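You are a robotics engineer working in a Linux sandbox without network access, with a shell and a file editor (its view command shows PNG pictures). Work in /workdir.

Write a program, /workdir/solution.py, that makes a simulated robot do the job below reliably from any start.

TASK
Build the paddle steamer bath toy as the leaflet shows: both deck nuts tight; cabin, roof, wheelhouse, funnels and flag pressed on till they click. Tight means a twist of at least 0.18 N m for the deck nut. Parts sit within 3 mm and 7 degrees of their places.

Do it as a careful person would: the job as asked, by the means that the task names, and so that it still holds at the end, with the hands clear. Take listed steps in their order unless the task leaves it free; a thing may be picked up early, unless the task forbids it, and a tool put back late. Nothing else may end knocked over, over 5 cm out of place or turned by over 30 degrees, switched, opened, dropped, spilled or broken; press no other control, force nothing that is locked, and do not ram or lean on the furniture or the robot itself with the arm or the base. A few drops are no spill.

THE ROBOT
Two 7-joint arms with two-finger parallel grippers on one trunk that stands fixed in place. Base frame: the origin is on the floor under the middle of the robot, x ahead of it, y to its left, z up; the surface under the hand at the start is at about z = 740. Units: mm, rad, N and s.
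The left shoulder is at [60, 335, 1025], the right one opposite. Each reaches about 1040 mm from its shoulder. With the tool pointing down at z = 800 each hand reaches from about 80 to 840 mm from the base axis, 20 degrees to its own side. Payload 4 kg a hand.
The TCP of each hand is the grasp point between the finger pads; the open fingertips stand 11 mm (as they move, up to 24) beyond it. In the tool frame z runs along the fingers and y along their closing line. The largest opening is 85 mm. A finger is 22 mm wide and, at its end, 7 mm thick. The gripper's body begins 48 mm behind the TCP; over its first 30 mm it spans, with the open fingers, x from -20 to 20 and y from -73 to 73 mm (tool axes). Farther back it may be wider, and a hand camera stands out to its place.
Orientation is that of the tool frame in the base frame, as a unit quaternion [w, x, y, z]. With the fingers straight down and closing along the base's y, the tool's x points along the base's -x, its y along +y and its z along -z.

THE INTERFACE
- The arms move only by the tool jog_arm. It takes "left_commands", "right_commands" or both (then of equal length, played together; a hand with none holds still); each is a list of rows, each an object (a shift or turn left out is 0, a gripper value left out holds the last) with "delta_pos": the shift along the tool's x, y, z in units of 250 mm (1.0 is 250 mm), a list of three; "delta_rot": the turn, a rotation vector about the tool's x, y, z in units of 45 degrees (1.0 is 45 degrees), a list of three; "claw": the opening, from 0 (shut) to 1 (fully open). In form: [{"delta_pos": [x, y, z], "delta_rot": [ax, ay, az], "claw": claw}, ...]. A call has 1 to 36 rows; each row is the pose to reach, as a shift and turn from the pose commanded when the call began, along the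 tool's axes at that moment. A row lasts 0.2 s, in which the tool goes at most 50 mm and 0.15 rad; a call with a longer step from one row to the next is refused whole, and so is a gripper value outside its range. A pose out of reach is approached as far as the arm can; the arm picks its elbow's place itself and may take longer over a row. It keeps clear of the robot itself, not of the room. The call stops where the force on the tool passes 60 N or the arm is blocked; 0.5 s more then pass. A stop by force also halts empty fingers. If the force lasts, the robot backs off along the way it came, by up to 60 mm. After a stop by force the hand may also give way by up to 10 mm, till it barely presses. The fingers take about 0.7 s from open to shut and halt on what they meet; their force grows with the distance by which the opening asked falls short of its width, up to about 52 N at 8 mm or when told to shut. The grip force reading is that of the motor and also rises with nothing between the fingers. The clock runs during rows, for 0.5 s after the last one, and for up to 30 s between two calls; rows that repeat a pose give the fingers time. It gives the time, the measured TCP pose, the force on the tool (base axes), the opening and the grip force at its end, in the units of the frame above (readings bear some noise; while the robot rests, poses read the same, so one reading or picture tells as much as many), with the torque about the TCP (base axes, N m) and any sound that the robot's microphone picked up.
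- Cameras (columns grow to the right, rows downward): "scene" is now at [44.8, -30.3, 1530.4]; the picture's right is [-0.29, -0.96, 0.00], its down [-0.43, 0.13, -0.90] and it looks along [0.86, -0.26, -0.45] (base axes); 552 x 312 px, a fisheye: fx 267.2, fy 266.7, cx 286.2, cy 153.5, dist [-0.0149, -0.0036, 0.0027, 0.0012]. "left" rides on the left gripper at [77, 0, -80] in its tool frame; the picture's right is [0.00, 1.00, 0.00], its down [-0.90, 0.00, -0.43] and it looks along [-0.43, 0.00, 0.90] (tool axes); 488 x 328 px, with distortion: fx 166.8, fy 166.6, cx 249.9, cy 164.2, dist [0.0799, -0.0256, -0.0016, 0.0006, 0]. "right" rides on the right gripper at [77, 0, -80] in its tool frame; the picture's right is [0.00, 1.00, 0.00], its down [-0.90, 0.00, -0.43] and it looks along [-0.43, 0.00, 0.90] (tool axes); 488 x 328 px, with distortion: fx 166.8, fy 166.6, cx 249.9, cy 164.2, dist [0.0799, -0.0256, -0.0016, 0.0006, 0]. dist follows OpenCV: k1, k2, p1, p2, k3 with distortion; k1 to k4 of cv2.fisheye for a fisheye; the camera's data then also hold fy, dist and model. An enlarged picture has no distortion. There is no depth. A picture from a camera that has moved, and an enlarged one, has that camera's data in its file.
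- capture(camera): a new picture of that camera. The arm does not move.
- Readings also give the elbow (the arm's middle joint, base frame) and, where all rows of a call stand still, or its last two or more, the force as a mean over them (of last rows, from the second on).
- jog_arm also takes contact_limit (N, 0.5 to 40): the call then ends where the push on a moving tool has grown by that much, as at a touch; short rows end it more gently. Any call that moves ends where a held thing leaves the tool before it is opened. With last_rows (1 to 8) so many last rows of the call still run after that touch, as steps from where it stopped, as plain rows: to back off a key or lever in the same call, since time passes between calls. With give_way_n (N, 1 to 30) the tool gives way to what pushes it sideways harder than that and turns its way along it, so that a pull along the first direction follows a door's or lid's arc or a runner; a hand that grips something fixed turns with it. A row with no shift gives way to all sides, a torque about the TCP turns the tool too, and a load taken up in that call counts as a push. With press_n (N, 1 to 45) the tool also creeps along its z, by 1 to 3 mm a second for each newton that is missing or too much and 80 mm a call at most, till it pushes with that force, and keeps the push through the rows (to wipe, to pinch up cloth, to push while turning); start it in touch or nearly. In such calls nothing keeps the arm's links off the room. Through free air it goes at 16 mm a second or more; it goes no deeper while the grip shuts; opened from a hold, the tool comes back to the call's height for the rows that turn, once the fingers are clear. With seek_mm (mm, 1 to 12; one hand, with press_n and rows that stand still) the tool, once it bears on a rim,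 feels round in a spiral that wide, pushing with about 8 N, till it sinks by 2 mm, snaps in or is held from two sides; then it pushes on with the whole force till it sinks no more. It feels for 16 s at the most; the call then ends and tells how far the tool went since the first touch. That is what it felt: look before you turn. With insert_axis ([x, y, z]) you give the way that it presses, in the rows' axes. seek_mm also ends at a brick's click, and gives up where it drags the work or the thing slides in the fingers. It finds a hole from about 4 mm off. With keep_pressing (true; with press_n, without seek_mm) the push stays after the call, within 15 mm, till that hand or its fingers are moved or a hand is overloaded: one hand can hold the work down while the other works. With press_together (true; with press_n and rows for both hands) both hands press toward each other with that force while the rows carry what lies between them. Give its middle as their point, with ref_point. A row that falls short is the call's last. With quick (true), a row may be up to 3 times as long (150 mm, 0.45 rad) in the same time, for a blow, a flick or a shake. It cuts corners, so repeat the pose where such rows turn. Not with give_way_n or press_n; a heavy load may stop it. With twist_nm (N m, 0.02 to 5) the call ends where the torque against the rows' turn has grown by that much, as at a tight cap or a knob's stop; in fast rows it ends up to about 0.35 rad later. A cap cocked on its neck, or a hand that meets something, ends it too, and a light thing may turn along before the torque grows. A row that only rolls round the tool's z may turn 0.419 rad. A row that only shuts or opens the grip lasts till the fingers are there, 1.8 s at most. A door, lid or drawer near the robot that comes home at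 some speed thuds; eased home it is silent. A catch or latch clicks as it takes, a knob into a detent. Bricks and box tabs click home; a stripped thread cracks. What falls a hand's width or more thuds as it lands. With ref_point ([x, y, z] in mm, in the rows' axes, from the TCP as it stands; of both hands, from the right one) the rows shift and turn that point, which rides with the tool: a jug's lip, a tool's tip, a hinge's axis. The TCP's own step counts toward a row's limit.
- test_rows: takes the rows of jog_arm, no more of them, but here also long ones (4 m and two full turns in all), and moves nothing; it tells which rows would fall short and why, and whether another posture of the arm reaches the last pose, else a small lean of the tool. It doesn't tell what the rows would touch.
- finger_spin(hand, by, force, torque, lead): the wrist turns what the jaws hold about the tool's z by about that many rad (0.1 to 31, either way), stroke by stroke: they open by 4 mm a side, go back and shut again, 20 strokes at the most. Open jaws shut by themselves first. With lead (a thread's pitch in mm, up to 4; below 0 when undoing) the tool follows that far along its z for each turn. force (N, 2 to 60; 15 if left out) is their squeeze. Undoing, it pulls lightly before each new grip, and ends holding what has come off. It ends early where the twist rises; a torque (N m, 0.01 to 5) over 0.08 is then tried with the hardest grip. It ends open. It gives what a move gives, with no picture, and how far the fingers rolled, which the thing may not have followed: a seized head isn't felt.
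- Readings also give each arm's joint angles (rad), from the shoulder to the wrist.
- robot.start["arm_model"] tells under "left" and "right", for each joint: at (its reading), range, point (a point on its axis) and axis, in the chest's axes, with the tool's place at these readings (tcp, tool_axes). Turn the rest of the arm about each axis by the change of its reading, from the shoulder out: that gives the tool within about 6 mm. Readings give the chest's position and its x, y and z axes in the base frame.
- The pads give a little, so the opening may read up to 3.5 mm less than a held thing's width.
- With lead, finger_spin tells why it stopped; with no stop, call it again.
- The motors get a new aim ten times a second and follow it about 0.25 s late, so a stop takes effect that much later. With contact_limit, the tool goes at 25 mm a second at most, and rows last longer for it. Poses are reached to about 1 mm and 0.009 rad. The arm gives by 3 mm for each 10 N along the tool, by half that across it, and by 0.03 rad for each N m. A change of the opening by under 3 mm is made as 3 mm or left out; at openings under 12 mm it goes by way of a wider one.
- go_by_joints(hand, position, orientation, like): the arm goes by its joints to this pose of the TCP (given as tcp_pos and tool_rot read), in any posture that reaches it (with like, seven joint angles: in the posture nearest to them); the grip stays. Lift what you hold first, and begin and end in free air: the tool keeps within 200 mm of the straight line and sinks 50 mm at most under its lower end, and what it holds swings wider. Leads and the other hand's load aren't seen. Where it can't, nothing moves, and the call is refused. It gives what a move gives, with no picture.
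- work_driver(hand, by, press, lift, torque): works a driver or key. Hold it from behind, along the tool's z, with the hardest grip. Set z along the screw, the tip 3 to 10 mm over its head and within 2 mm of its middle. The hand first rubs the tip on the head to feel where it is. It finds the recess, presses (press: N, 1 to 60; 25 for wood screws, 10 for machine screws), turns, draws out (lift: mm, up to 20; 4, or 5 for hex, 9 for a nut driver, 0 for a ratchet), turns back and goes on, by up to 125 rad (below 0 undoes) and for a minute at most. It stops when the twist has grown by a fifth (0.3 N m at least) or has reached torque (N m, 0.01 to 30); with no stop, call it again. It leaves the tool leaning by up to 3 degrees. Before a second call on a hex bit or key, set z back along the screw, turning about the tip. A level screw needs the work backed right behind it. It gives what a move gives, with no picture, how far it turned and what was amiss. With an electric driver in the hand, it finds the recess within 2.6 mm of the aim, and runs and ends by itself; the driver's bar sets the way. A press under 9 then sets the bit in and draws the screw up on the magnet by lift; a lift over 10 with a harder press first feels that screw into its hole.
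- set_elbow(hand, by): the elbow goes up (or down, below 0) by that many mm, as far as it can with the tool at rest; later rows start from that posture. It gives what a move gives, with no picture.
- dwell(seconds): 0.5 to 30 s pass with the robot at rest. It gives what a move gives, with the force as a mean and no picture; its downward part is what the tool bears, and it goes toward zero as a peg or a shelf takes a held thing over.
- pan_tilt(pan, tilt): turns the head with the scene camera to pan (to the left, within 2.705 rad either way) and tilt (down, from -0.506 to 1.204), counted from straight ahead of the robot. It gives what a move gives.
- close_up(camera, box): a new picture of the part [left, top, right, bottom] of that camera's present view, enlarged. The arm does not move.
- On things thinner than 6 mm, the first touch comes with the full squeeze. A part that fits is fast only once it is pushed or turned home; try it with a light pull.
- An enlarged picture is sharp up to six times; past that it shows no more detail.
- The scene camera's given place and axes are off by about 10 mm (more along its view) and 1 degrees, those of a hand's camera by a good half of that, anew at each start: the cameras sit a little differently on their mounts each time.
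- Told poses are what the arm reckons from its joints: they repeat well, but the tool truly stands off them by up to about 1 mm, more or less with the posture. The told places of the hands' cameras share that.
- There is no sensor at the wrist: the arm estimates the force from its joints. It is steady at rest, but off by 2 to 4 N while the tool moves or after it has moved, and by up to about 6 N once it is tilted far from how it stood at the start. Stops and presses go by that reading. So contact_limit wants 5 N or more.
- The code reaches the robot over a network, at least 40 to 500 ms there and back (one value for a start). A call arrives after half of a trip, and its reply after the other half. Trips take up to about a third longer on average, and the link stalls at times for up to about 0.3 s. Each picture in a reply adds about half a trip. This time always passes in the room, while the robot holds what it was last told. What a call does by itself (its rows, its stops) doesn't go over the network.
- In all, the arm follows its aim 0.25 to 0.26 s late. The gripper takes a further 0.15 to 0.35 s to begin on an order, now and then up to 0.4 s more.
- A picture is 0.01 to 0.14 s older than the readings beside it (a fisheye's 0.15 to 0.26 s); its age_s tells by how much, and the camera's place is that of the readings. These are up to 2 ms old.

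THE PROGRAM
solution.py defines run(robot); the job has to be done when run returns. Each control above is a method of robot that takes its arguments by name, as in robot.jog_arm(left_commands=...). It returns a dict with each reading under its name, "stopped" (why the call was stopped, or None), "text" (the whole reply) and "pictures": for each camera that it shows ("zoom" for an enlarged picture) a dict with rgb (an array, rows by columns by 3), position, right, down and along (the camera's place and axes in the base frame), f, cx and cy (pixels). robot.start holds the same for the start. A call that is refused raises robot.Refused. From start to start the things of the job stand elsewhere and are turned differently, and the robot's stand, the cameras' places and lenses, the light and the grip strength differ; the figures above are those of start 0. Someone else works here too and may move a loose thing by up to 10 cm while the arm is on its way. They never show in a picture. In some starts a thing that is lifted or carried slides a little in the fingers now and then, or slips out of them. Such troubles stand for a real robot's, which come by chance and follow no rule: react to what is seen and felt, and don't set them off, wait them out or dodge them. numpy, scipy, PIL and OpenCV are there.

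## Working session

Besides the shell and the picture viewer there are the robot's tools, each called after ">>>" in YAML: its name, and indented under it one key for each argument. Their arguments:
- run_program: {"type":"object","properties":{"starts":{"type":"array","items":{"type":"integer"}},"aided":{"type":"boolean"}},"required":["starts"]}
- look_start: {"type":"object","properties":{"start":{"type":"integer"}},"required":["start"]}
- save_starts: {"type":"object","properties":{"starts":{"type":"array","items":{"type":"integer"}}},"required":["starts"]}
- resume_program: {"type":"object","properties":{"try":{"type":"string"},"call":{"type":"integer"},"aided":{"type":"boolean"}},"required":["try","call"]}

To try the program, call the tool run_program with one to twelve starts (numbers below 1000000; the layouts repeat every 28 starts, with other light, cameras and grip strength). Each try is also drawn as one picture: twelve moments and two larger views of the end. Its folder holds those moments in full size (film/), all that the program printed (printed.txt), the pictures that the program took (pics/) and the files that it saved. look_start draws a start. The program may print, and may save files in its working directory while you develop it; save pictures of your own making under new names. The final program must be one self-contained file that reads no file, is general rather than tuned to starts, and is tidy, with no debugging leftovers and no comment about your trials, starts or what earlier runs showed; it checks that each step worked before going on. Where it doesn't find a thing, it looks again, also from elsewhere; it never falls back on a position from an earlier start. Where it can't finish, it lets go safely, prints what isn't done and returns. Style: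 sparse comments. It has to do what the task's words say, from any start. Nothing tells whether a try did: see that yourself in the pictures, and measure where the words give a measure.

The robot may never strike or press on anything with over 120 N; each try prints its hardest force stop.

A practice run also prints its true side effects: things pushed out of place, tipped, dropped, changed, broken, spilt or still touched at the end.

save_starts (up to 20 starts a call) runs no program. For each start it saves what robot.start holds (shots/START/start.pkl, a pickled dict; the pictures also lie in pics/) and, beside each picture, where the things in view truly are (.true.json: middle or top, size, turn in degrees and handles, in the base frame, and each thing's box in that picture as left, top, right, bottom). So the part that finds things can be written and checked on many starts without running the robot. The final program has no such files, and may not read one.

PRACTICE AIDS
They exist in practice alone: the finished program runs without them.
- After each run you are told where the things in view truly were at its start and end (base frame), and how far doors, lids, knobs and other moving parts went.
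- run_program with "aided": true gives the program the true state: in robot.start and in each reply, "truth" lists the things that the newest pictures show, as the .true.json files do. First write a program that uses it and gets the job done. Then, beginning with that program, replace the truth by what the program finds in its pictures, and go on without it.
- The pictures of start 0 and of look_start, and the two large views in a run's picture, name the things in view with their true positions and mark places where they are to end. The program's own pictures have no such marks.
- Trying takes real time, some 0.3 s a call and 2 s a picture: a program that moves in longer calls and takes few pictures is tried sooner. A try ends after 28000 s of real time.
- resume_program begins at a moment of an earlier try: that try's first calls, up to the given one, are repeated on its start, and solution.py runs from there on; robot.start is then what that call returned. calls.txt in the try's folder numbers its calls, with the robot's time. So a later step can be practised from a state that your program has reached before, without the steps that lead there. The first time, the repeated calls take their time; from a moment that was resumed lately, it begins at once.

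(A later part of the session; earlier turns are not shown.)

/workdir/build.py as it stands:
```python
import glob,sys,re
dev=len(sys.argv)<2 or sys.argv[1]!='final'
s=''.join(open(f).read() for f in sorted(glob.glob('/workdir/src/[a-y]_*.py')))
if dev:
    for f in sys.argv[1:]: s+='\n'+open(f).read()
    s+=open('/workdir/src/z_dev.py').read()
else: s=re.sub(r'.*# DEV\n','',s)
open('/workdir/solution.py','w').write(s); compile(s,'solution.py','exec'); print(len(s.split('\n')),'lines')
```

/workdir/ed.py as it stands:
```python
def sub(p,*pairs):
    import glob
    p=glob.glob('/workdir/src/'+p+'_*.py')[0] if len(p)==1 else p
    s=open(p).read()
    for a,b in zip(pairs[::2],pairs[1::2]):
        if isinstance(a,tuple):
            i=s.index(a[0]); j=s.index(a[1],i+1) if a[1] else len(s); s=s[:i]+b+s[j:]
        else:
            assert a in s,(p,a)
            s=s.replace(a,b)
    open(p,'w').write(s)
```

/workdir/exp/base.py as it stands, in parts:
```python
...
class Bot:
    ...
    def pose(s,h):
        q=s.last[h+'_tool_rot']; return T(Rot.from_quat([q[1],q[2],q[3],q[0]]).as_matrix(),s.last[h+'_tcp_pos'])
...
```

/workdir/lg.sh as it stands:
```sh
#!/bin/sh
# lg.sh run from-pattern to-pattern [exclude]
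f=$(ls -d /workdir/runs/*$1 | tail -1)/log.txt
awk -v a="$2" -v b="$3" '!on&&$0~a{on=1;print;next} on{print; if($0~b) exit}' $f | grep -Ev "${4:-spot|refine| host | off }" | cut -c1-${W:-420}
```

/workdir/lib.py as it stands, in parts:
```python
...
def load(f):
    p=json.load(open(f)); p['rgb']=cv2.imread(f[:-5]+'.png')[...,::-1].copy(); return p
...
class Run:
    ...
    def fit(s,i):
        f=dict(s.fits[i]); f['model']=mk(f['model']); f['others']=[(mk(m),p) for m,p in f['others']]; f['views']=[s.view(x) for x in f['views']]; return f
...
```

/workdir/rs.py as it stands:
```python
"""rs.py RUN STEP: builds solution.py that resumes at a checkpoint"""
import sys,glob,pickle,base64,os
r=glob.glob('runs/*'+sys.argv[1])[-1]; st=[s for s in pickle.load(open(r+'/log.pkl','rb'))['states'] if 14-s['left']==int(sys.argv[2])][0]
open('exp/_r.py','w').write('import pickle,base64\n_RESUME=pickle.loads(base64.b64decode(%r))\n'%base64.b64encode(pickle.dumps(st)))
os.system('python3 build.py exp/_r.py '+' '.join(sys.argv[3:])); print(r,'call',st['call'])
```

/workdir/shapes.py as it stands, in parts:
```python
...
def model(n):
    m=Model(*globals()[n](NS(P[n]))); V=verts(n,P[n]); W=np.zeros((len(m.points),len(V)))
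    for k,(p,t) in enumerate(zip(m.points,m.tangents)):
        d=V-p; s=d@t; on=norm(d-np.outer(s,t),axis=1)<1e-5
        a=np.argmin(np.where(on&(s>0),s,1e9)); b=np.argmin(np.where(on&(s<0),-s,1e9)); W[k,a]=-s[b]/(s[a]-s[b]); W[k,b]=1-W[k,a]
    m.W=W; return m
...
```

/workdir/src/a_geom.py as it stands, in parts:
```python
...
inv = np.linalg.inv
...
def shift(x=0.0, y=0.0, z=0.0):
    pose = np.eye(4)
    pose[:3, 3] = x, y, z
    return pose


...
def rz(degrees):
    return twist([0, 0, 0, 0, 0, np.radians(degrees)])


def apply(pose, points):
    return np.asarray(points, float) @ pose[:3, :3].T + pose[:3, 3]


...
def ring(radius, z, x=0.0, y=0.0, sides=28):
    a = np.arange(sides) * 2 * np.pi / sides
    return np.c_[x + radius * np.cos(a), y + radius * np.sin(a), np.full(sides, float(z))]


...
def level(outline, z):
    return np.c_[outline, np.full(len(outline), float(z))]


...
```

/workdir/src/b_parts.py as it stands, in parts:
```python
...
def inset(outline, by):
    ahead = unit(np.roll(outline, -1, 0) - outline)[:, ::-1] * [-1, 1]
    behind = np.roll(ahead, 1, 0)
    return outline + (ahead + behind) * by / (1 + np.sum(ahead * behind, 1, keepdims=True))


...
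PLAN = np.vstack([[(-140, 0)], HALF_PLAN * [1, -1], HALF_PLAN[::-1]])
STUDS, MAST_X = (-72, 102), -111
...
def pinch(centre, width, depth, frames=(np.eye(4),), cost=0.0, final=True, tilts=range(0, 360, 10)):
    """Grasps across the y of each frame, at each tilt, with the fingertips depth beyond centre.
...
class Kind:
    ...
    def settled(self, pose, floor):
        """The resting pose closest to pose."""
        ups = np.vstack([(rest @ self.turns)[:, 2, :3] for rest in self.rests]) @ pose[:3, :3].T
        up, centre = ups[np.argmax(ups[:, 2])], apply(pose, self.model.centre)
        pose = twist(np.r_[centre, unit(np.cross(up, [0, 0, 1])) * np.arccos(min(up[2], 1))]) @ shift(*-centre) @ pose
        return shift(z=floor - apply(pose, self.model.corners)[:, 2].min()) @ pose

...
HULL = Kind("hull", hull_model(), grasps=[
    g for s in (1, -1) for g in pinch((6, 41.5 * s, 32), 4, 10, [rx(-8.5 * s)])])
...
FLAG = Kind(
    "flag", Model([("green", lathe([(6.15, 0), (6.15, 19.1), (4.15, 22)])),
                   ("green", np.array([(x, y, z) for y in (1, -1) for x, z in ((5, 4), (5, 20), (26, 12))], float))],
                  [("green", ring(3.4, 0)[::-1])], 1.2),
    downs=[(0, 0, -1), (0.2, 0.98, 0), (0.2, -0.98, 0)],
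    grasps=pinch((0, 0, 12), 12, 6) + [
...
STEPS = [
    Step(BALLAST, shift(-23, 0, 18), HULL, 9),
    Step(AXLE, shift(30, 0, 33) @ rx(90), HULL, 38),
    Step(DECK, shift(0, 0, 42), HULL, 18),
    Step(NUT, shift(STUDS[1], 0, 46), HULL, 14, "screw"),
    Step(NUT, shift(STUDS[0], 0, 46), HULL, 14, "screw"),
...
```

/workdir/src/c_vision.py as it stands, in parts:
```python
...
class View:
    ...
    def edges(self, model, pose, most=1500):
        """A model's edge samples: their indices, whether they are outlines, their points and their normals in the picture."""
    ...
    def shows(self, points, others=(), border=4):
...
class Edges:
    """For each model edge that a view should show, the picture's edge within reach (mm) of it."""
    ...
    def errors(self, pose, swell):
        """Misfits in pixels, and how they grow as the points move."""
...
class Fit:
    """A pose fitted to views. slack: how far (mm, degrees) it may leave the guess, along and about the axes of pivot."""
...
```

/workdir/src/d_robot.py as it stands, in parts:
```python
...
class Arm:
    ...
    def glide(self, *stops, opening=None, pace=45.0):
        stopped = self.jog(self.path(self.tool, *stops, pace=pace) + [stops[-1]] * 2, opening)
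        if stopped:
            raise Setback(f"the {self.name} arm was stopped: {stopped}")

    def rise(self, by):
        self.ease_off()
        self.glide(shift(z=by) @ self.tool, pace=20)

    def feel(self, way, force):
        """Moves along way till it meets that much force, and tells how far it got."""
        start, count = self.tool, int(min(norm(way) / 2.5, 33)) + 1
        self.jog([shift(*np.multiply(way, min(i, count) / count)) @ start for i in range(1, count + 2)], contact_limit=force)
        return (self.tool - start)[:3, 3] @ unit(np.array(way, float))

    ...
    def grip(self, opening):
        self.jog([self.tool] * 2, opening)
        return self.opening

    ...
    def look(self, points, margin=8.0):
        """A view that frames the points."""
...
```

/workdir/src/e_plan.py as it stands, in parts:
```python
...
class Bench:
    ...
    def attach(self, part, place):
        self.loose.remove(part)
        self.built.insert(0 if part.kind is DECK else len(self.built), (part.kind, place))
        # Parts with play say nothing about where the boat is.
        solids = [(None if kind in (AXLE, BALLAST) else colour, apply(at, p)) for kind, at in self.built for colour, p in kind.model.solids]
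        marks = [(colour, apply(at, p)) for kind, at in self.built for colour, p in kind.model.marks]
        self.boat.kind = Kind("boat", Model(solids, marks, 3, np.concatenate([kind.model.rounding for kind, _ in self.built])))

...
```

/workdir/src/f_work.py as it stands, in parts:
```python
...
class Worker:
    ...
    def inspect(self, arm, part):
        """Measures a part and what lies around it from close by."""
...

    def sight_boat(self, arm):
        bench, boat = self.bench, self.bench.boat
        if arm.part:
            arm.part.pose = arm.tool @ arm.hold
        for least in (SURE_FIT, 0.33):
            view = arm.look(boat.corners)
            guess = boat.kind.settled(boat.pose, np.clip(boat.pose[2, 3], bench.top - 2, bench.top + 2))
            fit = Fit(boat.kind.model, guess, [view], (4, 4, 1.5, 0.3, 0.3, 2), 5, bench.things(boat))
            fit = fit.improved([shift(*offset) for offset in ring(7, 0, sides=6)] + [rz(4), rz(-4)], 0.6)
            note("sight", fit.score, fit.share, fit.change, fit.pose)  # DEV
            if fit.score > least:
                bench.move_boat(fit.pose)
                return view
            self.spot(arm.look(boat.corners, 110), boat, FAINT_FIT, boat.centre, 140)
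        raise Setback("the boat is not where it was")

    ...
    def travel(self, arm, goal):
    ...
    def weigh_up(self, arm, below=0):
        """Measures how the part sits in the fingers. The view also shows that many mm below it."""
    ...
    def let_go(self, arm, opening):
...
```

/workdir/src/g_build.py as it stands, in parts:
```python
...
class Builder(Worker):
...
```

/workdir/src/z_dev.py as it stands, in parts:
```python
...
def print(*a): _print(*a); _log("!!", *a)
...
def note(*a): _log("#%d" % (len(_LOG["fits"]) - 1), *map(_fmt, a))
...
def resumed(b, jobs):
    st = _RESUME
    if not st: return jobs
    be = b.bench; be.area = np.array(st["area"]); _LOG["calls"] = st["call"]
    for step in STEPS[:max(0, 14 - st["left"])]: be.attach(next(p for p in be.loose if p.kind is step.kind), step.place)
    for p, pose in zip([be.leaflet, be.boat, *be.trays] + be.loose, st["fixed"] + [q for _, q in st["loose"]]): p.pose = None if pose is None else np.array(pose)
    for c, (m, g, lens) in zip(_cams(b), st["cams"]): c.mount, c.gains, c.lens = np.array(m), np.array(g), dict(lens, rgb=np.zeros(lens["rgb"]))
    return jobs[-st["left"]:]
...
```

```bash
cd /workdir && W=190 sh lg.sh 020_start64 "ACTION bring flag" "Trying" "xxx"; echo; grep -B7 -m2 "Trying" runs/020_start67/log.txt | cut -c1-420
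```

```text
#433 ACTION bring flag 1573.7
#433 plan flag right True 7.31 32 37.0 46 [674.3 -344.0 767.2 -0.00 -0.01 -0.00 -9.49] [643.5 157.1 883.8 -0.60 -1.45 -0.00 -22.2]
  c595 jog r 673.1 -343.4 815.1 F 1 -1 0 o 85.1 0 
#435 spot flag 0.59 1.00 <660.9 -352.0 750.3 h 80.1 91.2 -10.1>
#437 refine flag 0.58 <661.0 -352.0 750.2 h 80.1 90.0 -9.9> 0.60 <660.7 -351.9 750.0 h 80.2 91.9 -10.2>
#437 plan flag right True 6.84 32 46 46 [674.5 -344.4 767.5 -0.00 0.00 0.00 -9.94] [643.5 157.1 883.8 -0.60 -1.45 -0.00 -22.2]
  c597 jog r 673.9 -344.4 801.9 F 0 -1 1 o 46.4 0 
  c598 jog r contact=7 674.0 -344.3 765.6 F -2 -2 7 o 46.4 1 
#439 refine flag 0.70 <661.2 -352.1 750.6 h 80.1 90.1 -9.9> 0.71 <661.0 -352.0 750.6 h 80.2 91.2 -10.0>
  c600 jog r 677.6 -346.7 776.9 F -3 -5 22 o 12.3 52 
#439 off <0.3 -0.3 -1.7 r -0.0 -0.3 -0.2>
!! Trying again: the fingers missed the flag

  c483 jog r contact=7 733.8 -401.1 771.5 F -1 -0 0 o 37.0 0 
#357 refine funnel 0.59 <732.0 -378.3 755.9 h -176.5 90.0 -86.5> 0.61 <732.1 -378.5 756.1 h 1.5 89.8 -86.7>
  c485 jog r 733.9 -401.2 771.9 F -1 -0 0 o 23.1 49 
#357 off <-0.3 0.3 -0.1 r -0.1 -0.0 -0.4>
  c486 jog r 733.5 -401.2 822.0 F 2 -1 -1 o 23.1 49 
   test right hand would fall short: row 26, 27, 28, 29, 30 (row 26: joint 6 at its end (1 is at the shoulder); short by 4.0 mm and 2.775 rad; another posture of the arm reaches the last pose)
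  c488 jog r 488.3 -376.0 1019.8 F 0 -0 -1 o 23.1 49 
!! Trying again: go_by_joints was refused: it found no way there; nothing moved
--
  c501 jog r contact=7 734.4 -400.3 771.7 F -0 -0 -1 o 37.3 0 
#367 refine funnel 0.64 <732.8 -377.5 756.3 h -92.2 89.9 -86.4> 0.63 <732.8 -377.6 756.4 h -161.5 89.8 -86.4>
  c503 jog r 734.6 -400.3 772.1 F -0 -0 -1 o 23.8 49 
#367 off <-0.3 0.1 -0.3 r -0.2 -0.2 -0.0>
  c504 jog r 734.5 -399.8 821.4 F -0 -1 1 o 23.8 49 
   test right hand would fall short: row 26, 27, 28, 29, 30 (row 26: joint 6 at its end (1 is at the shoulder); short by 4.0 mm and 2.793 rad; another posture of the arm reaches the last pose)
  c506 jog r 488.3 -374.5 1020.1 F 1 -1 -1 o 23.8 48 
!! Trying again: go_by_joints was refused: it found no way there; nothing moved
```

```bash
cd /workdir && cat > exp/flag1.py <<'E'
def run(robot):
    b = Builder(robot); resumed(b, [0] * 20)
    part = next(p for p in b.bench.loose if p.kind is FLAG); arm = b.arms[1]
    def goal_of(mode, roll, d):
        gs = [g for s in (1, -1) for g in (pinch((0, 0, 11), 12, d, [rz(90 - (11.5 + roll) * s)], tilts=[-90 * s]) if mode == "A" else pinch((9.6, -2 * s, 12), 32, 4.1, [rz(90 - (11.5 + roll) * s)], tilts=[-90 * s]))]
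        ts = [part.pose @ g.tool for g in gs]
        return max((t for t in ts if t[2, 2] < -0.5), key=lambda t: t[0, 0])
    for mode, roll, opening, shut in [("A", 15, 17, 0), ("A", 10, 17, 9), ("A", 19, 16, 9), ("G", -6, 40, 29), ("G", 0, 40, 29)]:
        note("TRIAL", mode, roll, opening, shut)
        try:
            b.travel(arm, shift(z=50) @ goal_of(mode, roll, 2))
            view = b.inspect(arm, part); goal = goal_of(mode, roll, 2)
            arm.glide(arm.tool @ inv(view.tool) @ shift(z=25) @ goal, opening=opening)
            note("went", arm.feel([0, 0, -30], 6), "goal", goal)
            v = arm.look(part.corners, 15); note("off", inv(v.tool) @ goal)
            arm.grip(shut); arm.look(part.corners, 15)
            arm.part, arm.hold = part, inv(v.tool) @ part.pose
            arm.rise(20); b.weigh_up(arm)
            arm.grip(0); b.weigh_up(arm)
            arm.feel([0, 0, -20], 6)
        except Setback as s: print(s)
        arm.part = None
        b.let_go(arm, opening)
E
python3 rs.py 020_start64 12 exp/flag1.py; cat mos.py | head -30
```

```text
1866 lines
runs/020_start64 call 593
import sys
from PIL import Image, ImageDraw
# usage: mos.py out cols scale files...
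out,cols,scale=sys.argv[1],int(sys.argv[2]),float(sys.argv[3])
ims=[]
for f in sys.argv[4:]:
    im=Image.open(f).convert('RGB'); im=im.resize((int(im.width*scale),int(im.height*scale)),Image.LANCZOS)
    ImageDraw.Draw(im).text((2,2),f.split('/')[-1][:-4],fill=(255,0,255))
    ims.append(im)
w=max(i.width for i in ims);h=max(i.height for i in ims)
M=Image.new('RGB',(w*cols,h*((len(ims)+cols-1)//cols)))
for k,i in enumerate(ims): M.paste(i,(k%cols*w,k//cols*h))
M.save(out)
```

>>> resume_program:
  try: "020_start64"
  call: 593

```text
start 64: the program ran to its end; ended at 1700 s after 75 calls; force stops 1, the hardest at 60 N; side effects: none; picture: runs/021_start64/film.png
truly, at the start (base frame, mm): steamer hull middle [674.0, -4.0, 770.0], turned 168.0 degrees; ballast block middle [568.0, 174.0, 753.0], turned -63.0 degrees; paddle wheel axle middle [745.0, 217.0, 771.0], turned 164.0 degrees; steamer deck middle [684.0, 382.0, 754.0], turned 0.0 degrees; steamer mast middle [721.0, -398.0, 793.0], turned -91.0 degrees; lookout basket middle [592.0, -343.0, 751.0], turned 72.0 degrees; steamer rudder middle [675.0, -399.0, 749.0], turned 135.0 degrees; deck nut middle [589.0, -135.0, 748.0], turned -26.0 degrees; deck nut middle [581.0, -210.0, 752.0], turned 112.0 degrees; steamer cabin middle [880.0, -299.0, 758.0], turned -81.0 degrees; cabin roof middle [704.0, -258.0, 754.0], turned -91.0 degrees; steamer wheelhouse middle [783.0, -285.0, 757.0], turned 108.0 degrees; steamer funnel middle [645.0, -240.0, 755.0], turned 14.0 degrees; steamer funnel middle [712.0, -343.0, 755.0], turned -110.0 degrees; mast flag middle [673.0, -344.0, 748.0], turned 81.0 degrees; green toy tray middle [683.0, -310.0, 760.0], turned -91.0 degrees
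truly, at the end (base frame, mm): steamer hull middle [647.0, 23.0, 770.0], turned -94.0 degrees; ballast block middle [649.0, 53.0, 758.0], turned 86.0 degrees; paddle wheel axle middle [646.0, 1.0, 773.0], turned -94.0 degrees; steamer deck middle [648.0, 30.0, 792.0], turned -94.0 degrees; steamer mast middle [655.0, 142.0, 836.0], turned -3.0 degrees; lookout basket middle [655.0, 141.0, 854.0], turned -5.0 degrees; steamer rudder middle [675.0, -399.0, 749.0], turned 135.0 degrees; deck nut middle [641.0, -71.0, 795.0], turned -149.0 degrees; deck nut middle [652.0, 103.0, 795.0], turned 48.0 degrees; steamer cabin middle [647.0, 15.0, 805.0], turned -94.0 degrees; cabin roof middle [647.0, 15.0, 828.0], turned -94.0 degrees; steamer wheelhouse middle [649.0, 48.0, 841.0], turned -94.0 degrees; steamer funnel middle [644.0, -19.0, 850.0], turned -169.0 degrees; steamer funnel middle [646.0, 13.0, 850.0], turned 176.0 degrees; mast flag middle [676.0, -340.0, 748.0], turned 83.0 degrees; green toy tray middle [683.0, -310.0, 760.0], turned -91.0 degrees
the flag has slipped out
the flag has slipped out
```

```bash
cd /workdir && grep -Ev "spot|refine" runs/021_start64/log.txt | cut -c1-130 | awk '/TRIAL/{n=0} {n++} n==1||(n>3&&n<13)'; ls runs/021_start64/pics/*.png | xargs -n1 basename | tr '\n' ' '
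```

```text
#-1 TRIAL A 15 17 0
  c598 jog r contact=6 669.7 -359.3 770.9 F 0 -3 2 o 17.6 0 TOUCH
#3 went 24.7 goal <670.6 -359.5 771.5 h -9.1 165.0 81.1>
#3 off <0.4 -0.6 0.1 r 0.1 -0.1 -0.4>
  c600 jog r 669.8 -359.2 771.3 F 0 -3 2 o 12.3 52 
  c602 jog r 669.8 -359.4 790.4 F 0 -0 1 o 12.3 52 
#4 hold 0.70 0.46 <0.0 0.8 -0.1 r -0.2 0.3 0.3>
  c604 jog r 669.8 -359.5 790.4 F 0 -0 1 o 12.3 53 
#5 hold 0.68 0.46 <0.0 0.0 -0.0 r -0.1 0.0 0.1>
  c606 jog r contact=6 670.4 -359.6 771.3 F 0 -1 1 o 12.3 53 
#5 TRIAL A 10 17 9
  c614 jog r contact=6 671.3 -358.0 771.0 F -1 -1 3 o 16.7 0 TOUCH
#10 went 25.2 goal <671.5 -358.4 771.9 h -9.7 170.0 80.5>
#10 off <-0.4 0.1 -0.2 r -0.2 -0.3 -0.1>
  c616 jog r 671.9 -358.0 772.2 F -1 -0 4 o 12.3 19 
  c618 jog r 671.6 -358.3 790.8 F 1 -1 1 o 12.3 20 
#11 hold 0.80 0.43 <0.2 -0.0 0.0 r -0.3 0.3 0.4>
  c620 jog r 671.6 -358.3 790.9 F 1 -1 2 o 12.3 52 
#12 hold 0.72 0.46 <0.0 -0.1 0.0 r -0.2 0.2 0.3>
  c622 jog r contact=6 671.9 -358.1 772.5 F -2 -2 4 o 12.3 51 
#12 TRIAL A 19 16 9
  c630 jog r contact=6 670.5 -361.9 771.0 F 0 -2 2 o 16.1 0 TOUCH
#16 went 23.7 goal <671.2 -362.0 771.0 h -9.7 161.0 80.4>
#16 off <0.3 0.0 0.8 r -0.1 0.3 -0.1>
  c632 jog r 670.6 -361.6 771.1 F 1 -2 1 o 12.1 20 
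  c634 jog r 670.3 -361.5 791.0 F -2 -2 -1 o 12.1 20 
#17 hold 0.67 0.46 <0.0 0.0 -0.1 r -0.1 0.1 0.1>
  c636 jog r 671.0 -361.5 790.8 F -0 -2 0 o 12.1 53 
#18 hold 0.63 0.46 <0.1 -0.0 -0.1 r -0.0 -0.0 0.1>
  c638 jog r contact=6 671.1 -361.7 771.1 F 0 -2 3 o 12.1 52 
#18 TRIAL G -6 40 29
  c646 jog r contact=6 675.4 -343.1 768.9 F -1 -2 2 o 40.0 0 TOUCH
#23 went 24.4 goal <676.1 -343.7 769.2 h -10.5 174.0 -100.6>
#23 off <0.2 0.2 0.3 r -0.2 0.1 0.1>
  c648 jog r 675.7 -342.2 771.3 F -1 -2 4 o 28.8 0 stops so far: 1, the hardest at 60 N | stopped in row 1 (right hand): the force
  c650 jog r 676.0 -342.1 790.1 F -0 -1 3 o 31.9 0 stops so far: 1, the hardest at 60 N
#24 hold 0.04 0.79 <0.0 -0.3 0.0 r 0.0 -0.0 0.0>
  c652 jog r 675.9 -342.1 790.0 F -0 -1 3 o 0.0 43 stops so far: 1, the hardest at 60 N
!! the flag has slipped out
  c653 jog r 675.9 -342.1 790.0 F -0 -1 3 o 40.0 0 stops so far: 1, the hardest at 60 N
#24 TRIAL G 0 40 29
  c659 jog r contact=6 675.6 -343.1 766.6 F 0 -1 2 o 40.7 0 stops so far: 1, the hardest at 60 N | TOUCH
#29 went 27.6 goal <676.1 -343.2 769.3 h -7.1 180.0 -120.9>
#29 off <0.1 -0.3 -2.2 r 0.4 0.2 -0.1>
  c661 jog r 676.9 -343.2 769.8 F 1 -2 5 o 28.8 0 stops so far: 1, the hardest at 60 N
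  c663 jog r 675.9 -343.5 786.4 F -0 -2 -0 o 28.8 0 stops so far: 1, the hardest at 60 N
#31 hold 0.92 0.87 <1.7 -2.9 17.3 r 0.3 -0.5 -0.2>
  c665 jog r 675.9 -343.5 786.3 F -0 -2 -0 o 0.0 42 stops so far: 1, the hardest at 60 N
!! the flag has slipped out
  c666 jog r 675.9 -343.5 786.3 F -0 -2 -0 o 40.0 0 stops so far: 1, the hardest at 60 N
647_zoom.png 650_zoom.png 653_zoom.png 655_zoom.png 657_zoom.png 659_zoom.png 666_zoom.png 670_zoom.png 672_zoom.png 674_zoom.png 676_zoom.png 683_zoom.png 686_zoom.png 688_zoom.png 690_zoom.png 692_zoom.png 699_zoom.png 702_zoom.png 704_zoom.png 706_zoom.png 712_zoom.png 715_zoom.png 717_zoom.png 719_zoom.png 
```

```bash
cd /workdir; grep "plan funnel" runs/020_start67/log.txt | tail -2; grep -E "^   test" runs/020_start6*/log.txt | cut -c10-260 | sed 's/row [0-9, ]*(//' | uniq -w 12; W=200 sh lg.sh 020_start68 "ACTION bring mast" "refused" "xxx" | grep -v "jog r [0-9].*o 12" | head -50
```

```text
#408 plan funnel right True 1.70 23 37 37 [736.2 -395.9 772.2 0.00 0.00 0.00 -85.7] [643.0 -69.3 851.0 1.55 0.28 0.00 100.2]
#415 plan funnel right True 1.70 23 37 37 [736.1 -395.0 772.8 -0.00 0.00 0.00 -85.6] [643.0 -69.3 851.0 1.55 0.28 0.00 100.2]
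start64/log.txt:   test left hand would fall short: row 17: joint 7 at its end (1 is at the shoulder); short by 3.0 mm and 1.501 rad; another posture of the arm reaches the last pose)
start65/log.txt:   test right hand would fall short: row 19: joint 7 at its end (1 is at the shoulder); short by 2.0 mm and 2.286 rad; another posture of the arm reaches the last pose)
start66/log.txt:   test right hand would fall short: row 18: joint 7 at its end (1 is at the shoulder); short by 4.0 mm and 0.995 rad; another posture of the arm reaches the last pose)
start67/log.txt:   test right hand would fall short: row 17: joint 7 at its end (1 is at the shoulder); short by 2.0 mm and 1.571 rad; another posture of the arm reaches the last pose)
start68/log.txt:   test left hand would fall short: row 16: joint 7 at its end (1 is at the shoulder); short by 5.0 mm and 1.431 rad; another posture of the arm reaches the last pose)
#378 ACTION bring mast 1335.6
#378 plan mast right True 0.91 12 26 26 [717.8 -345.9 809.3 -0.10 -0.35 -0.00 -15.41] [674.1 149.6 854.7 0.30 -0.19 0.00 58.0]
  c535 jog l 250.1 520.2 998.6 F 1 1 -2 o 85.1 0 
  c537 jog r 717.9 -345.3 858.9 F -0 -1 -2 o 85.1 0 
#380 spot mast 0.62 1.00 <725.0 -348.0 744.0 r -0.1 0.1 -0.0>
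#382 refine mast 0.63 <725.0 -347.9 744.0 r -0.1 0.0 -0.0> 0.63 <725.0 -348.0 744.0 r -0.1 0.1 -0.0>
#382 plan mast right True 0.48 12 26 26 [718.8 -346.1 809.8 -0.09 -0.34 -0.00 -14.98] [674.1 149.6 854.7 0.30 -0.19 0.00 58.0]
  c539 jog r 717.2 -345.7 844.0 F 0 -1 -2 o 26.5 0 
  c540 jog r contact=7 717.4 -346.9 809.2 F 0 -0 -1 o 26.5 0 
#384 refine mast 0.64 <725.1 -347.9 744.6 r -0.2 0.0 -1.5> 0.63 <725.1 -347.9 744.7 r -0.2 0.0 -2.1>
#384 off <-0.0 -1.2 -0.6 r -0.6 -0.0 1.7>
#385 sight 0.73 0.14 [-0.13 0.90 2.37 -0.15 0.03 -0.10 -0.44] <618.7 61.7 744.1 h -122.1 0.2 77.7>
#386 hold 0.81 0.95 <0.0 -0.2 0.3 r 0.1 -0.3 0.0>
#387 boat 0.98 0.06 [0.42 -0.16 -0.18 -0.03 0.04 0.01 -1.32]
#388 host 0.98 0.10 [0.01 0.12 -0.01 -0.01 -0.01 0.07 -1.31]
#388 error [-1.36 -1.48 -24.6] 2.02
#389 hold 0.81 0.95 <-0.2 -0.0 0.3 r -0.1 0.1 -0.0>
#390 boat 0.97 0.06 [-0.25 -0.11 -0.25 -0.05 0.05 0.12 -1.19]
#391 host 0.97 0.09 [0.01 0.06 -0.02 -0.00 -0.02 0.04 -1.17]
#391 error [-0.26 0.71 -0.86] 0.76
#392 hold 0.81 0.95 <-0.2 0.0 0.2 r -0.1 0.1 -0.0>
#393 boat 0.99 0.05 [-0.08 -0.51 -0.03 -0.01 -0.00 0.09 -0.26]
#394 host 0.97 0.07 [0.05 0.10 -0.00 0.00 -0.00 0.05 -0.18]
#394 error [-0.16 -0.87 0.97] 0.89
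#395 hold 0.80 0.95 <-0.1 -0.0 0.2 r -0.0 0.0 -0.0>
#396 boat 0.96 0.06 [0.31 0.34 -0.28 -0.05 0.05 0.06 -1.20]
#397 host 0.95 0.10 [-0.00 0.06 -0.02 -0.01 -0.02 0.03 -1.20]
#397 error [0.23 0.49 -0.28] 0.58
#398 hold 0.81 0.95 <-0.1 0.0 0.1 r -0.0 0.0 -0.0>
#399 boat 0.99 0.06 [0.15 -0.06 -0.28 -0.04 0.06 -0.03 -1.04]
#400 host 0.99 0.09 [0.00 0.02 -0.02 -0.01 -0.02 0.01 -1.04]
#400 error [-0.17 0.71 0.17] 0.76
#401 hold 0.81 0.95 <-0.1 -0.0 0.1 r -0.0 0.0 -0.0>
#402 boat 0.97 0.05 [-0.14 -0.59 0.01 -0.00 0.01 0.01 -0.04]
#403 host 0.97 0.07 [0.08 0.04 0.00 -0.00 0.00 0.02 0.06]
#403 error [-0.52 -0.63 -0.48] 0.84
#404 hold 0.81 0.95 <-0.0 0.0 0.1 r -0.0 0.0 -0.0>
#405 boat 0.96 0.07 [0.30 0.72 -0.28 -0.03 0.07 0.05 -1.05]
#406 host 0.96 0.11 [-0.01 0.00 -0.01 -0.01 -0.02 0.00 -1.06]
#406 error [0.82 0.29 -0.15] 0.88
!! Trying again: the mast doesn't line up
#407 hold 0.68 0.95 <-0.1 0.0 -0.2 r -0.1 0.2 -0.0>
  c576 jog r contact=6 720.3 -345.9 823.2 F -0 -1 0 o 12.1 59 TOUCH
  c577 jog r 720.2 -345.9 823.1 F -0 -1 -0 o 26.5 0 
  c578 jog r 720.1 -345.5 873.5 F 0 -0 -2 o 26.5 0 
  c579 jog r 720.0 -345.5 873.3 F 0 -0 -2 o 85.1 0 
#407 ACTION bring mast 1411.1
#407 plan mast right True 0.47 12 26 26 [719.7 -345.5 822.5 -0.10 -0.34 -0.00 -16.69] [673.5 151.7 854.7 0.23 -0.25 0.00 43.2]
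  c580 jog r 719.9 -345.5 872.3 F 1 -0 -2 o 85.1 0 
#412 spot mast 0.35 1.00 <702.6 -346.7 744.4 r -0.8 -1.1 -1.9>
```

```bash
cd /workdir && cat vf.py; python3 vf.py 020_start68 385 400 403 404
```

```text
from lib import *
r=Run(sys.argv[1]); ims=[]
if len(sys.argv)==2: print(' '.join(f"{i}:{f['by'][:5]}@{f['call']}={f['score']:.2f}" for i,f in enumerate(r.fits) if f['by'] not in('search','<listcomp>')))
for a in sys.argv[2:]:
    if '_' in a: r=Run(a); continue
    f=r.fit(int(a.split(':')[0]))
    for k,v in enumerate(f['views']):
        if ':' in a and str(k) not in a.split(':')[1]: continue
        im=overlay(v,[(f['model'],f['pose'])],float(os.environ.get('S',1.25)),f['others']); cv2.putText(im,f"{a} {f['by']} {f['score']:.2f}",(4,16),0,.5,(255,255,0),1); ims.append(im)
if ims: mosaic(ims,int(os.environ.get('C',3)))
```

View /workdir/pics/m.png

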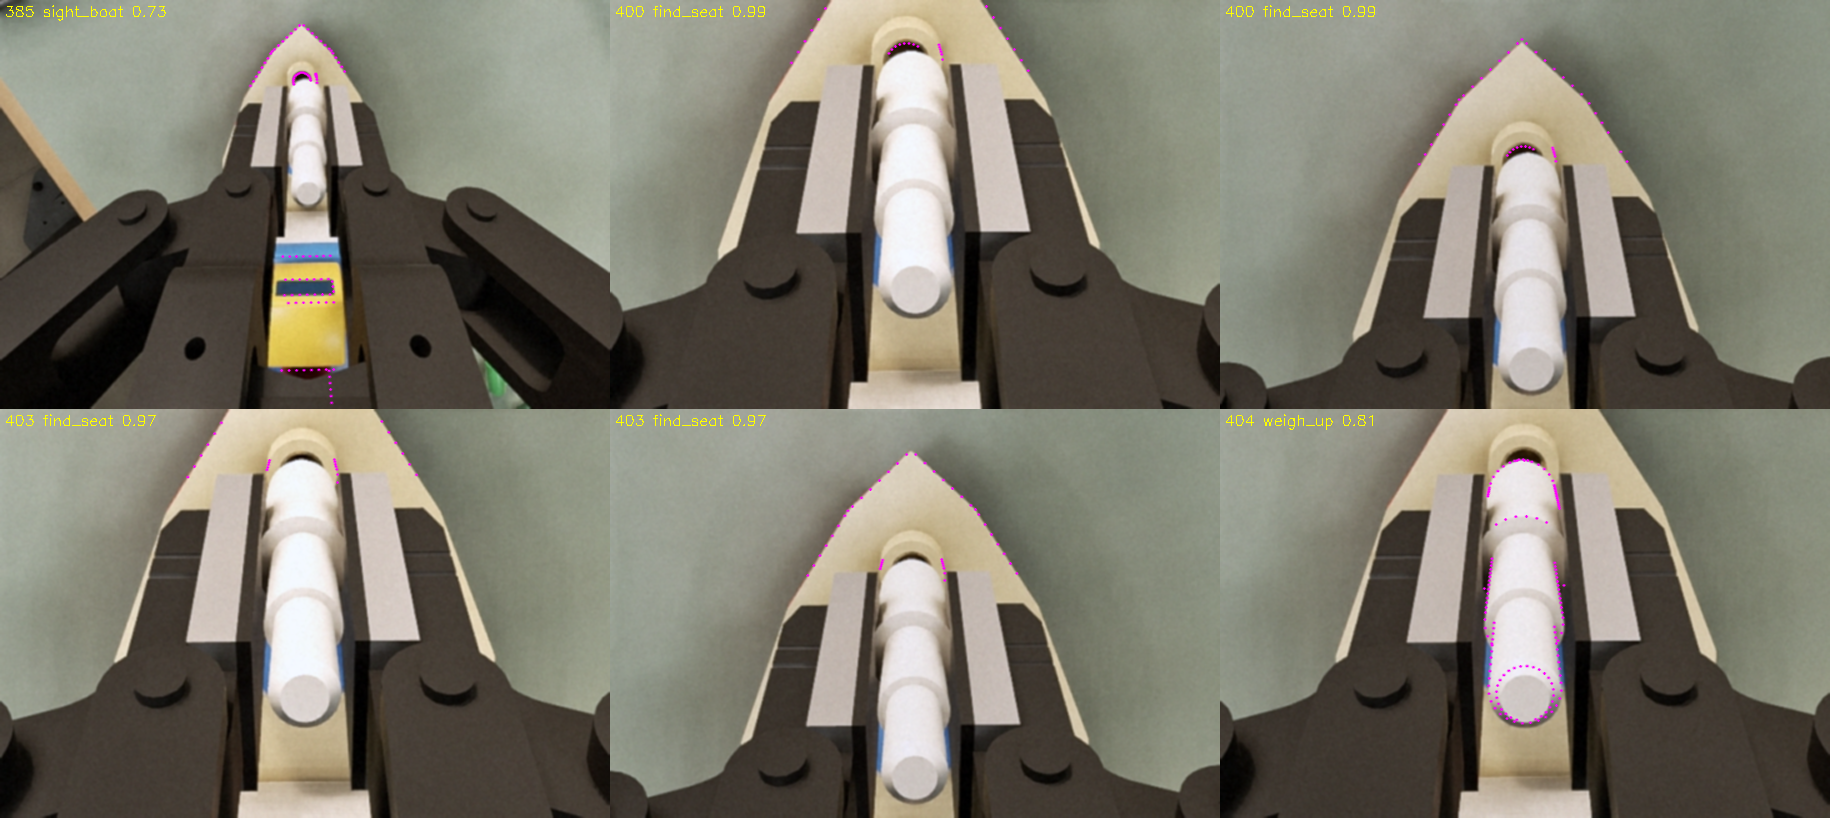

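```bash
cd /workdir && cat lib.py | head -60; nproc; python3 -c "
import json,glob
seen={}
for f in sorted(glob.glob('shots/*/pics/*.true.json'))[:12]:
    d=json.load(open(f))
    for t in (d if isinstance(d,list) else d.get('things',d.values())):
        if isinstance(t,dict) and t['name'] not in seen: seen[t['name']]=1; print(t['name'],t.get('size'), end=' | ')
"
```

```text
import glob,pickle,json,sys,time,os
os.environ['OPENBLAS_NUM_THREADS']='1'
for _f in sorted(glob.glob('/workdir/src/[a-y]_*.py')): exec(compile(open(_f).read(),_f,'exec'))
np.set_printoptions(precision=2,suppress=True,linewidth=200)
def overlay(v,items,s=2,others=()):
    im=cv2.resize(np.clip(v.rgb,0,255).astype('u1'),None,fx=s,fy=s,interpolation=cv2.INTER_CUBIC)
    for m,pose in items:
        i,o=m.edges_seen(apply(inv(pose),v.pose[:3,3])); w=apply(pose,m.points[i]); w=w[v.shows(w,others)]
        for q in (v.project(w)+.5)*s-.5: cv2.circle(im,tuple(np.round(q*8).astype(int)),6,(255,0,255) if m.solids[0][0]!='red' else (0,255,255),-1,cv2.LINE_AA,3)
    return im
def mosaic(ims,cols,name='/workdir/pics/m.png'):
    h=max(i.shape[0] for i in ims);w=max(i.shape[1] for i in ims);M=np.zeros((h*((len(ims)+cols-1)//cols),w*cols,3),'u1')
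    for k,i in enumerate(ims): M[k//cols*h:k//cols*h+i.shape[0],k%cols*w:k%cols*w+i.shape[1]]=i
    cv2.imwrite(name,M[...,::-1])
def truth(layout):
    seen={}
    for c in ['scene','left','right']:
        for t in json.load(open(f'/workdir/shots/{layout%28}/pics/000_{c}.true.json'))['things']:
            if 'centre' in t: seen[(t['name'],tuple(t['centre']))]=t
    return list(seen.values())
def zooms(run):
    out=[]
    for f in sorted(glob.glob(run+'/pics/*_zoom.json')):
        out.append(f)
    return out
def load(f):
    p=json.load(open(f)); p['rgb']=cv2.imread(f[:-5]+'.png')[...,::-1].copy(); return p
def note(*a): pass
def pano(run):
    if os.path.exists(run+'/survey.pkl'):
        T=pickle.load(open(run+'/survey.pkl','rb'))['tiles']; return stitch([T[1],T[0],T[2]],1150)
    return stitch([load(f) for f in zooms(run)[:3]],1150)
def mk(d):
    m=Model.__new__(Model); m.__dict__=dict(d); m.__dict__.setdefault('cores',m.points); m.__dict__.setdefault('fillets',0*m.points[:,:1]); return m
class Run:
    def __init__(s,run):
        s.run=glob.glob('/workdir/runs/*'+run)[-1] if not os.path.exists(run) else run; s.fits=pickle.load(open(s.run+'/log.pkl','rb'))['fits']; s.z=zooms(s.run)
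    def view(s,src):
        v=View(pano(s.run) if src[0] is None else stitch([load(s.z[i]) for i in src[0]],1150) if isinstance(src[0],list) else load(s.z[src[0]]),src[1],src[2]); v.blockers=[(mk(m),p) for m,p in src[3]]; v.tool=v.told@inv(HAND_CAMERA); return v
    def fit(s,i):
        f=dict(s.fits[i]); f['model']=mk(f['model']); f['others']=[(mk(m),p) for m,p in f['others']]; f['views']=[s.view(x) for x in f['views']]; return f
class R0: start=dict(pictures=dict(left=0,right=0,scene=0),left_tcp_pos=[250,520,1000],right_tcp_pos=[250,-520,1000],left_tool_rot=[0,0,1,0],right_tool_rot=[0,0,1,0],left_opening=85,right_opening=85)
def true_pose(kind,t):
    R=rz(t['yaw'])@(rx(90) if t['tilt']>45 or kind is AXLE else np.eye(4))
    return shift(*t['centre'])@R@shift(*-kind.model.centre)
def true_bench(k):
    w=Builder(R0); b=w.bench; tr=truth(k); last=lambda n:n.split()[-1]
    for t in tr:
        if 'tray' in t['name']: b.trays['grey' in t['name']].pose=shift(*t['centre'][:2],740)@rz(wrap(2*(t['yaw']+90))/2)
        if 'leaflet' in t['name']: b.leaflet.pose=shift(*t['centre'][:2],740)@rz(t['yaw']+90)@shift(-95)
        if 'hull' in t['name']: b.boat.pose=true_pose(HULL,t)
    if b.trays[0].pose is None: t=[t for t in tr if last(t['name'])=='mast'][0]; b.trays[0].pose=shift(*t['centre'][:2],740)@rz(t['yaw']+90)@shift(-40,88)
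    if b.trays[1].pose is None: b.trays[1].pose=shift(682,b.trays[0].pose[1,3]+645,740)
    mid=b.trays[0].pose[1,3]+320; b.area=np.array([504,1080,mid-586,mid+586])
    if b.leaflet.pose is None: b.leaflet.pose=shift(865,mid,740)
    for t in tr:
        p=next((p for p in b.loose if p.pose is None and last(p.kind.name)==last(t['name'])),None)
        if p:
            p.pose=true_pose(p.kind,t); s=p.kind.settled(p.pose,b.floor(p.centre))
            if abs(apply(s,p.kind.model.centre)[2]-t['centre'][2])<1.6 and not(p.kind is RUDDER and t['tilt']<45): p.pose=s
2
steamer hull [296.0, 90.0, 60.0] | ballast block [60.0, 36.0, 26.0] | paddle wheel axle [58.0, 138.0, 57.0] | steamer deck [280.0, 90.0, 20.0] | steamer mast [12.0, 12.0, 98.0] | lookout basket [24.0, 23.0, 14.0] | steamer rudder [37.0, 14.0, 50.0] | deck nut [27.0, 26.0, 17.0] | steamer cabin [100.0, 52.0, 36.0] | cabin roof [100.0, 52.0, 21.0] | steamer wheelhouse [28.0, 32.0, 26.0] | steamer funnel [24.0, 22.0, 44.0] | mast flag [32.0, 12.0, 22.0] | green toy tray [240.0, 290.0, 40.0] | grey toy tray [240.0, 290.0, 11.0] | 
```

```bash
cd /workdir && cat > t_z.py <<'E'
from lib import *
import collections
def boats():
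    b=Bench(); b.boat.pose=np.eye(4); out={len(HULL.model.solids):HULL.model}
    for s in STEPS:
        b.attach(next(p for p in b.loose if p.kind is s.kind),s.place); out[len(b.boat.kind.model.solids)]=b.boat.kind.model
    return out
B=boats(); res=collections.defaultdict(list); zs=[]
for run in sys.argv[1:]:
    r=Run(run); row=[]
    for i,f in enumerate(r.fits):
        if f['by']!='sight_boat' or f['share']<0.45 or f['model']['solids'][0][0]!='cream': continue
        f=r.fit(i); m=B[len(f['model'].solids)]
        g=HULL.settled(f['pose'],740)
        a=Fit(m,g,f['views'],(4,4,1.5,.3,.3,2),5,f['others']); p=Fit(m,g,f['views'],(4,4,.01,.01,.01,2),4,f['others'])
        row.append('%.1f(%d/%d)'%(a.pose[2,3]-740,100*a.score,100*p.score)); zs.append([a.pose[2,3]-740,a.score,p.score])
        v=f['views'][0]; e=Edges(v,m,p.pose,1.6,f['others']); idx,_,pts,_=v.edges(m,p.pose); idx=idx[v.shows(apply(p.pose,pts),f['others'])]
        err=-e.errors(p.pose,0)[0]*e.mm; near=((m.n1[idx]+m.n2[idx])[:,:2]*(apply(inv(p.pose),v.pose[:3,3])-e.points)[:,:2]).sum(1)>0
        for k,j in enumerate(idx):
            if e.weights[k]>.03: res[(m.colours[j],int(round(m.points[j,2])) if abs(m.tangents[j,2])<.1 else -1,'m' if m.is_mark[j] else 'o' if e.outline[k] else 'c','near' if near[k] else 'far')].append(err[k])
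    print(run,*row)
print(np.mean(zs,0),np.std(zs,0))
print(' | '.join('%s %d %s %s n%d %.2f'%(*k,len(v),np.median(v)) for k,v in sorted(res.items()) if len(v)>40))
E
python3 t_z.py 020_start66 020_start68 020_start64
```

```text
020_start66 1.4(94/95) 1.6(74/59) 1.2(54/53) 1.1(89/87) -0.2(68/66) 1.4(81/77) 1.5(83/85) 1.6(75/72) 1.9(91/89) 1.4(95/95) 0.8(65/62) 0.5(71/70) 0.8(75/62) 1.2(62/52) 0.9(65/63) 1.0(80/78) 1.1(73/71) 0.8(71/70) 2.1(80/75) 1.6(45/43) 1.5(47/43) 1.8(51/49) 1.8(56/53) 1.2(63/59) 1.0(64/59) 1.3(82/76) 1.1(70/67) 2.1(78/74) 1.9(71/63) 1.9(73/67) 0.6(48/46) 0.6(48/45) 0.6(48/45) 0.9(46/43) 1.9(67/51)
020_start68 1.2(86/83) 0.8(78/75) 1.9(61/50) 0.8(90/87) 1.0(89/74) 1.3(92/77) 1.9(91/80) 1.2(88/88) 1.6(82/60) -0.5(65/64) 1.1(81/79) 1.0(75/77) 1.4(82/71) 1.1(84/82) 0.9(82/82) 1.2(82/81) 1.8(84/69) 1.4(85/78) 1.6(77/69) 1.3(69/63) 1.5(69/63) 1.9(55/46) 1.8(54/47) 1.4(69/62) 1.3(70/64)
020_start64 1.1(67/68) 0.7(61/59) 1.6(83/70) 1.1(96/96) 0.5(82/78) 1.8(91/78) 1.3(96/93) 1.0(59/64) 1.2(86/83) 1.1(90/84) 1.3(57/56) 1.1(78/74) 1.1(82/61) 1.5(66/53) 1.1(87/85) 1.5(78/67) 1.3(78/59) 1.5(81/69) 1.8(75/70) 0.6(72/71) 1.4(75/69) 1.5(70/65) 0.8(52/50) 0.8(51/50) 1.6(63/58) 1.3(63/60) 2.3(77/71) 2.0(70/69)
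[1.27 0.74 0.68] [0.47 0.13 0.13]
blue -1 o far n645 -0.11 | blue -1 o near n399 -0.27 | blue 58 o far n1230 -0.06 | blue 62 c far n722 0.96 | blue 62 c near n1037 0.01 | blue 62 o far n340 0.47 | blue 87 c near n769 -0.24 | blue 87 o far n1766 0.14 | blue 96 o far n306 0.02 | blue 97 c far n217 0.16 | blue 97 c near n314 -0.44 | blue 97 o far n44 0.86 | cream -1 o far n330 0.02 | cream -1 o near n350 -0.01 | cream 46 c near n703 0.53 | cream 46 m far n184 0.76 | cream 46 o far n11248 0.52 | cream 46 o near n2792 0.46 | cream 58 c near n534 0.37 | cream 58 o far n1305 0.05 | cream 62 c near n572 -0.50 | cream 62 m far n772 0.45 | cream 62 m near n789 0.00 | cream 62 o far n770 0.10 | dark -1 o far n80 -0.10 | dark -1 o near n69 -0.17 | dark 122 o near n251 -0.48 | dark 131 c near n254 0.52 | dark 131 m far n326 0.23 | dark 131 m near n321 -0.44 | dark 131 o far n328 0.35 | green -1 o near n76 -0.08 | green 130 o near n52 -1.57 | green 152 c near n44 0.70 | green 152 o far n48 -0.57 | red -1 o far n346 -0.00 | red -1 o near n395 -0.08 | red 0 o near n872 -0.07 | red 24 o near n182 -0.11 | red 40 c near n250 -0.01 | red 40 m far n694 0.33 | red 40 m near n849 0.13 | red 40 o far n864 -0.03 | red 121 c near n60 0.71 | red 121 m far n65 0.14 | red 121 m near n52 -0.69 | red 121 o far n45 -0.16 | white -1 o far n396 -0.06 | white -1 o near n315 -0.13 | white 58 o far n63 -0.27 | white 60 c near n135 -0.06 | white 60 o far n67 0.08 | yellow -1 m far n69 0.50 | yellow -1 m near n1121 0.09 | yellow -1 o far n161 0.28 | yellow -1 o near n201 -0.60 | yellow 100 m near n134 0.51 | yellow 109 m near n143 -0.45 | yellow 113 c near n198 0.18 | yellow 113 o far n661 0.22
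```

```bash
cd /workdir && python3 - <<'E'
from ed import sub
sub('b','np.vstack([level(PLAN, 3.5), level(PLAN, 4)]))','np.vstack([level(inset(PLAN, -0.45), z) for z in (3.5, 4)]))',
 'level(inset(PLAN, 0.3), z) for z in (0, 3.2)','level(PLAN, z) for z in (0, 3.2)',
 'ring(4.4, 4, x)) for x in STUDS] + [("cream", ring(4.4, 20, MAST_X))','ring(4.6, 4, x)) for x in STUDS] + [("cream", ring(4.6, 20, MAST_X))',
 '107.2','107','129.6','129')
E
python3 t_z.py 020_start66 020_start68 020_start64 | tail -2 | sed 's/ | /\n/g' | grep -E "^\[|cream|yellow|green" | tr '\n' '|'; grep -n "RESULT" runs/020_start66/log.txt | tail -6 | cut -c1-60
```

```text
[0.55 0.75 0.71] [0.48 0.13 0.12]|cream -1 o far n336 -0.05|cream -1 o near n343 -0.03|cream 46 c near n623 0.26|cream 46 m far n181 0.79|cream 46 m near n46 0.24|cream 46 o far n11478 0.09|cream 46 o near n2667 0.15|cream 58 c near n535 0.59|cream 58 o far n1299 0.03|cream 62 c near n562 -0.44|cream 62 m far n740 0.52|cream 62 m near n782 0.13|cream 62 o far n777 -0.14|green -1 o near n75 -0.09|green 129 o near n41 -1.75|green 151 c near n44 1.15|green 151 o far n48 -0.03|yellow -1 m far n69 0.50|yellow -1 m near n1119 0.25|yellow -1 o far n160 0.20|yellow -1 o near n202 -0.50|yellow 100 m near n150 0.31|yellow 109 m near n151 -0.24|yellow 113 c near n184 -0.37|yellow 113 o far n669 0.21|753:#420 RESULT mast 0.87 0.84 <-0.3 0.1 -2.6 r 0.1 0.2 0.0>
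799:#445 RESULT lookout basket 1.00 0.90 <0.0 0.3 -2.1 r -0.
862:#478 RESULT flag 0.66 1.00 <-0.5 0.0 -2.4 r 0.1 -0.3 -0.
916:#509 RESULT rudder 0.92 0.82 <0.0 -0.7 -0.3 h -78.3 4.0 
925:#513 RESULT rudder 1.00 0.61 <0.1 -0.8 -1.1 h -77.3 4.4 
939:#517 RESULT rudder 1.00 0.62 <0.4 0.4 -2.1 r 0.2 3.5 -0.
```

```bash
cd /workdir && python3 - <<'E'
from ed import sub
sub('b','ring(4.6, 4, x)) for x in STUDS] + [("cream", ring(4.6, 20, MAST_X))','ring(4.4, 4, x)) for x in STUDS] + [("cream", ring(4.3, 20, MAST_X))')
from lib import *
r=Run('020_start66'); print([(i,round(f['score'],2)) for i,f in enumerate(r.fits) if f['by']=='sight_boat' and f['score']<.58])
E
S=1.6 C=2 python3 vf.py 020_start66 344 478 514 392
```

```text
[(159, np.float64(0.53)), (319, np.float64(0.33)), (321, np.float64(0.53)), (344, np.float64(0.43)), (346, np.float64(0.47)), (347, np.float64(0.5)), (349, np.float64(0.56)), (485, np.float64(0.54)), (489, np.float64(0.48)), (490, np.float64(0.53)), (506, np.float64(0.56))]
```

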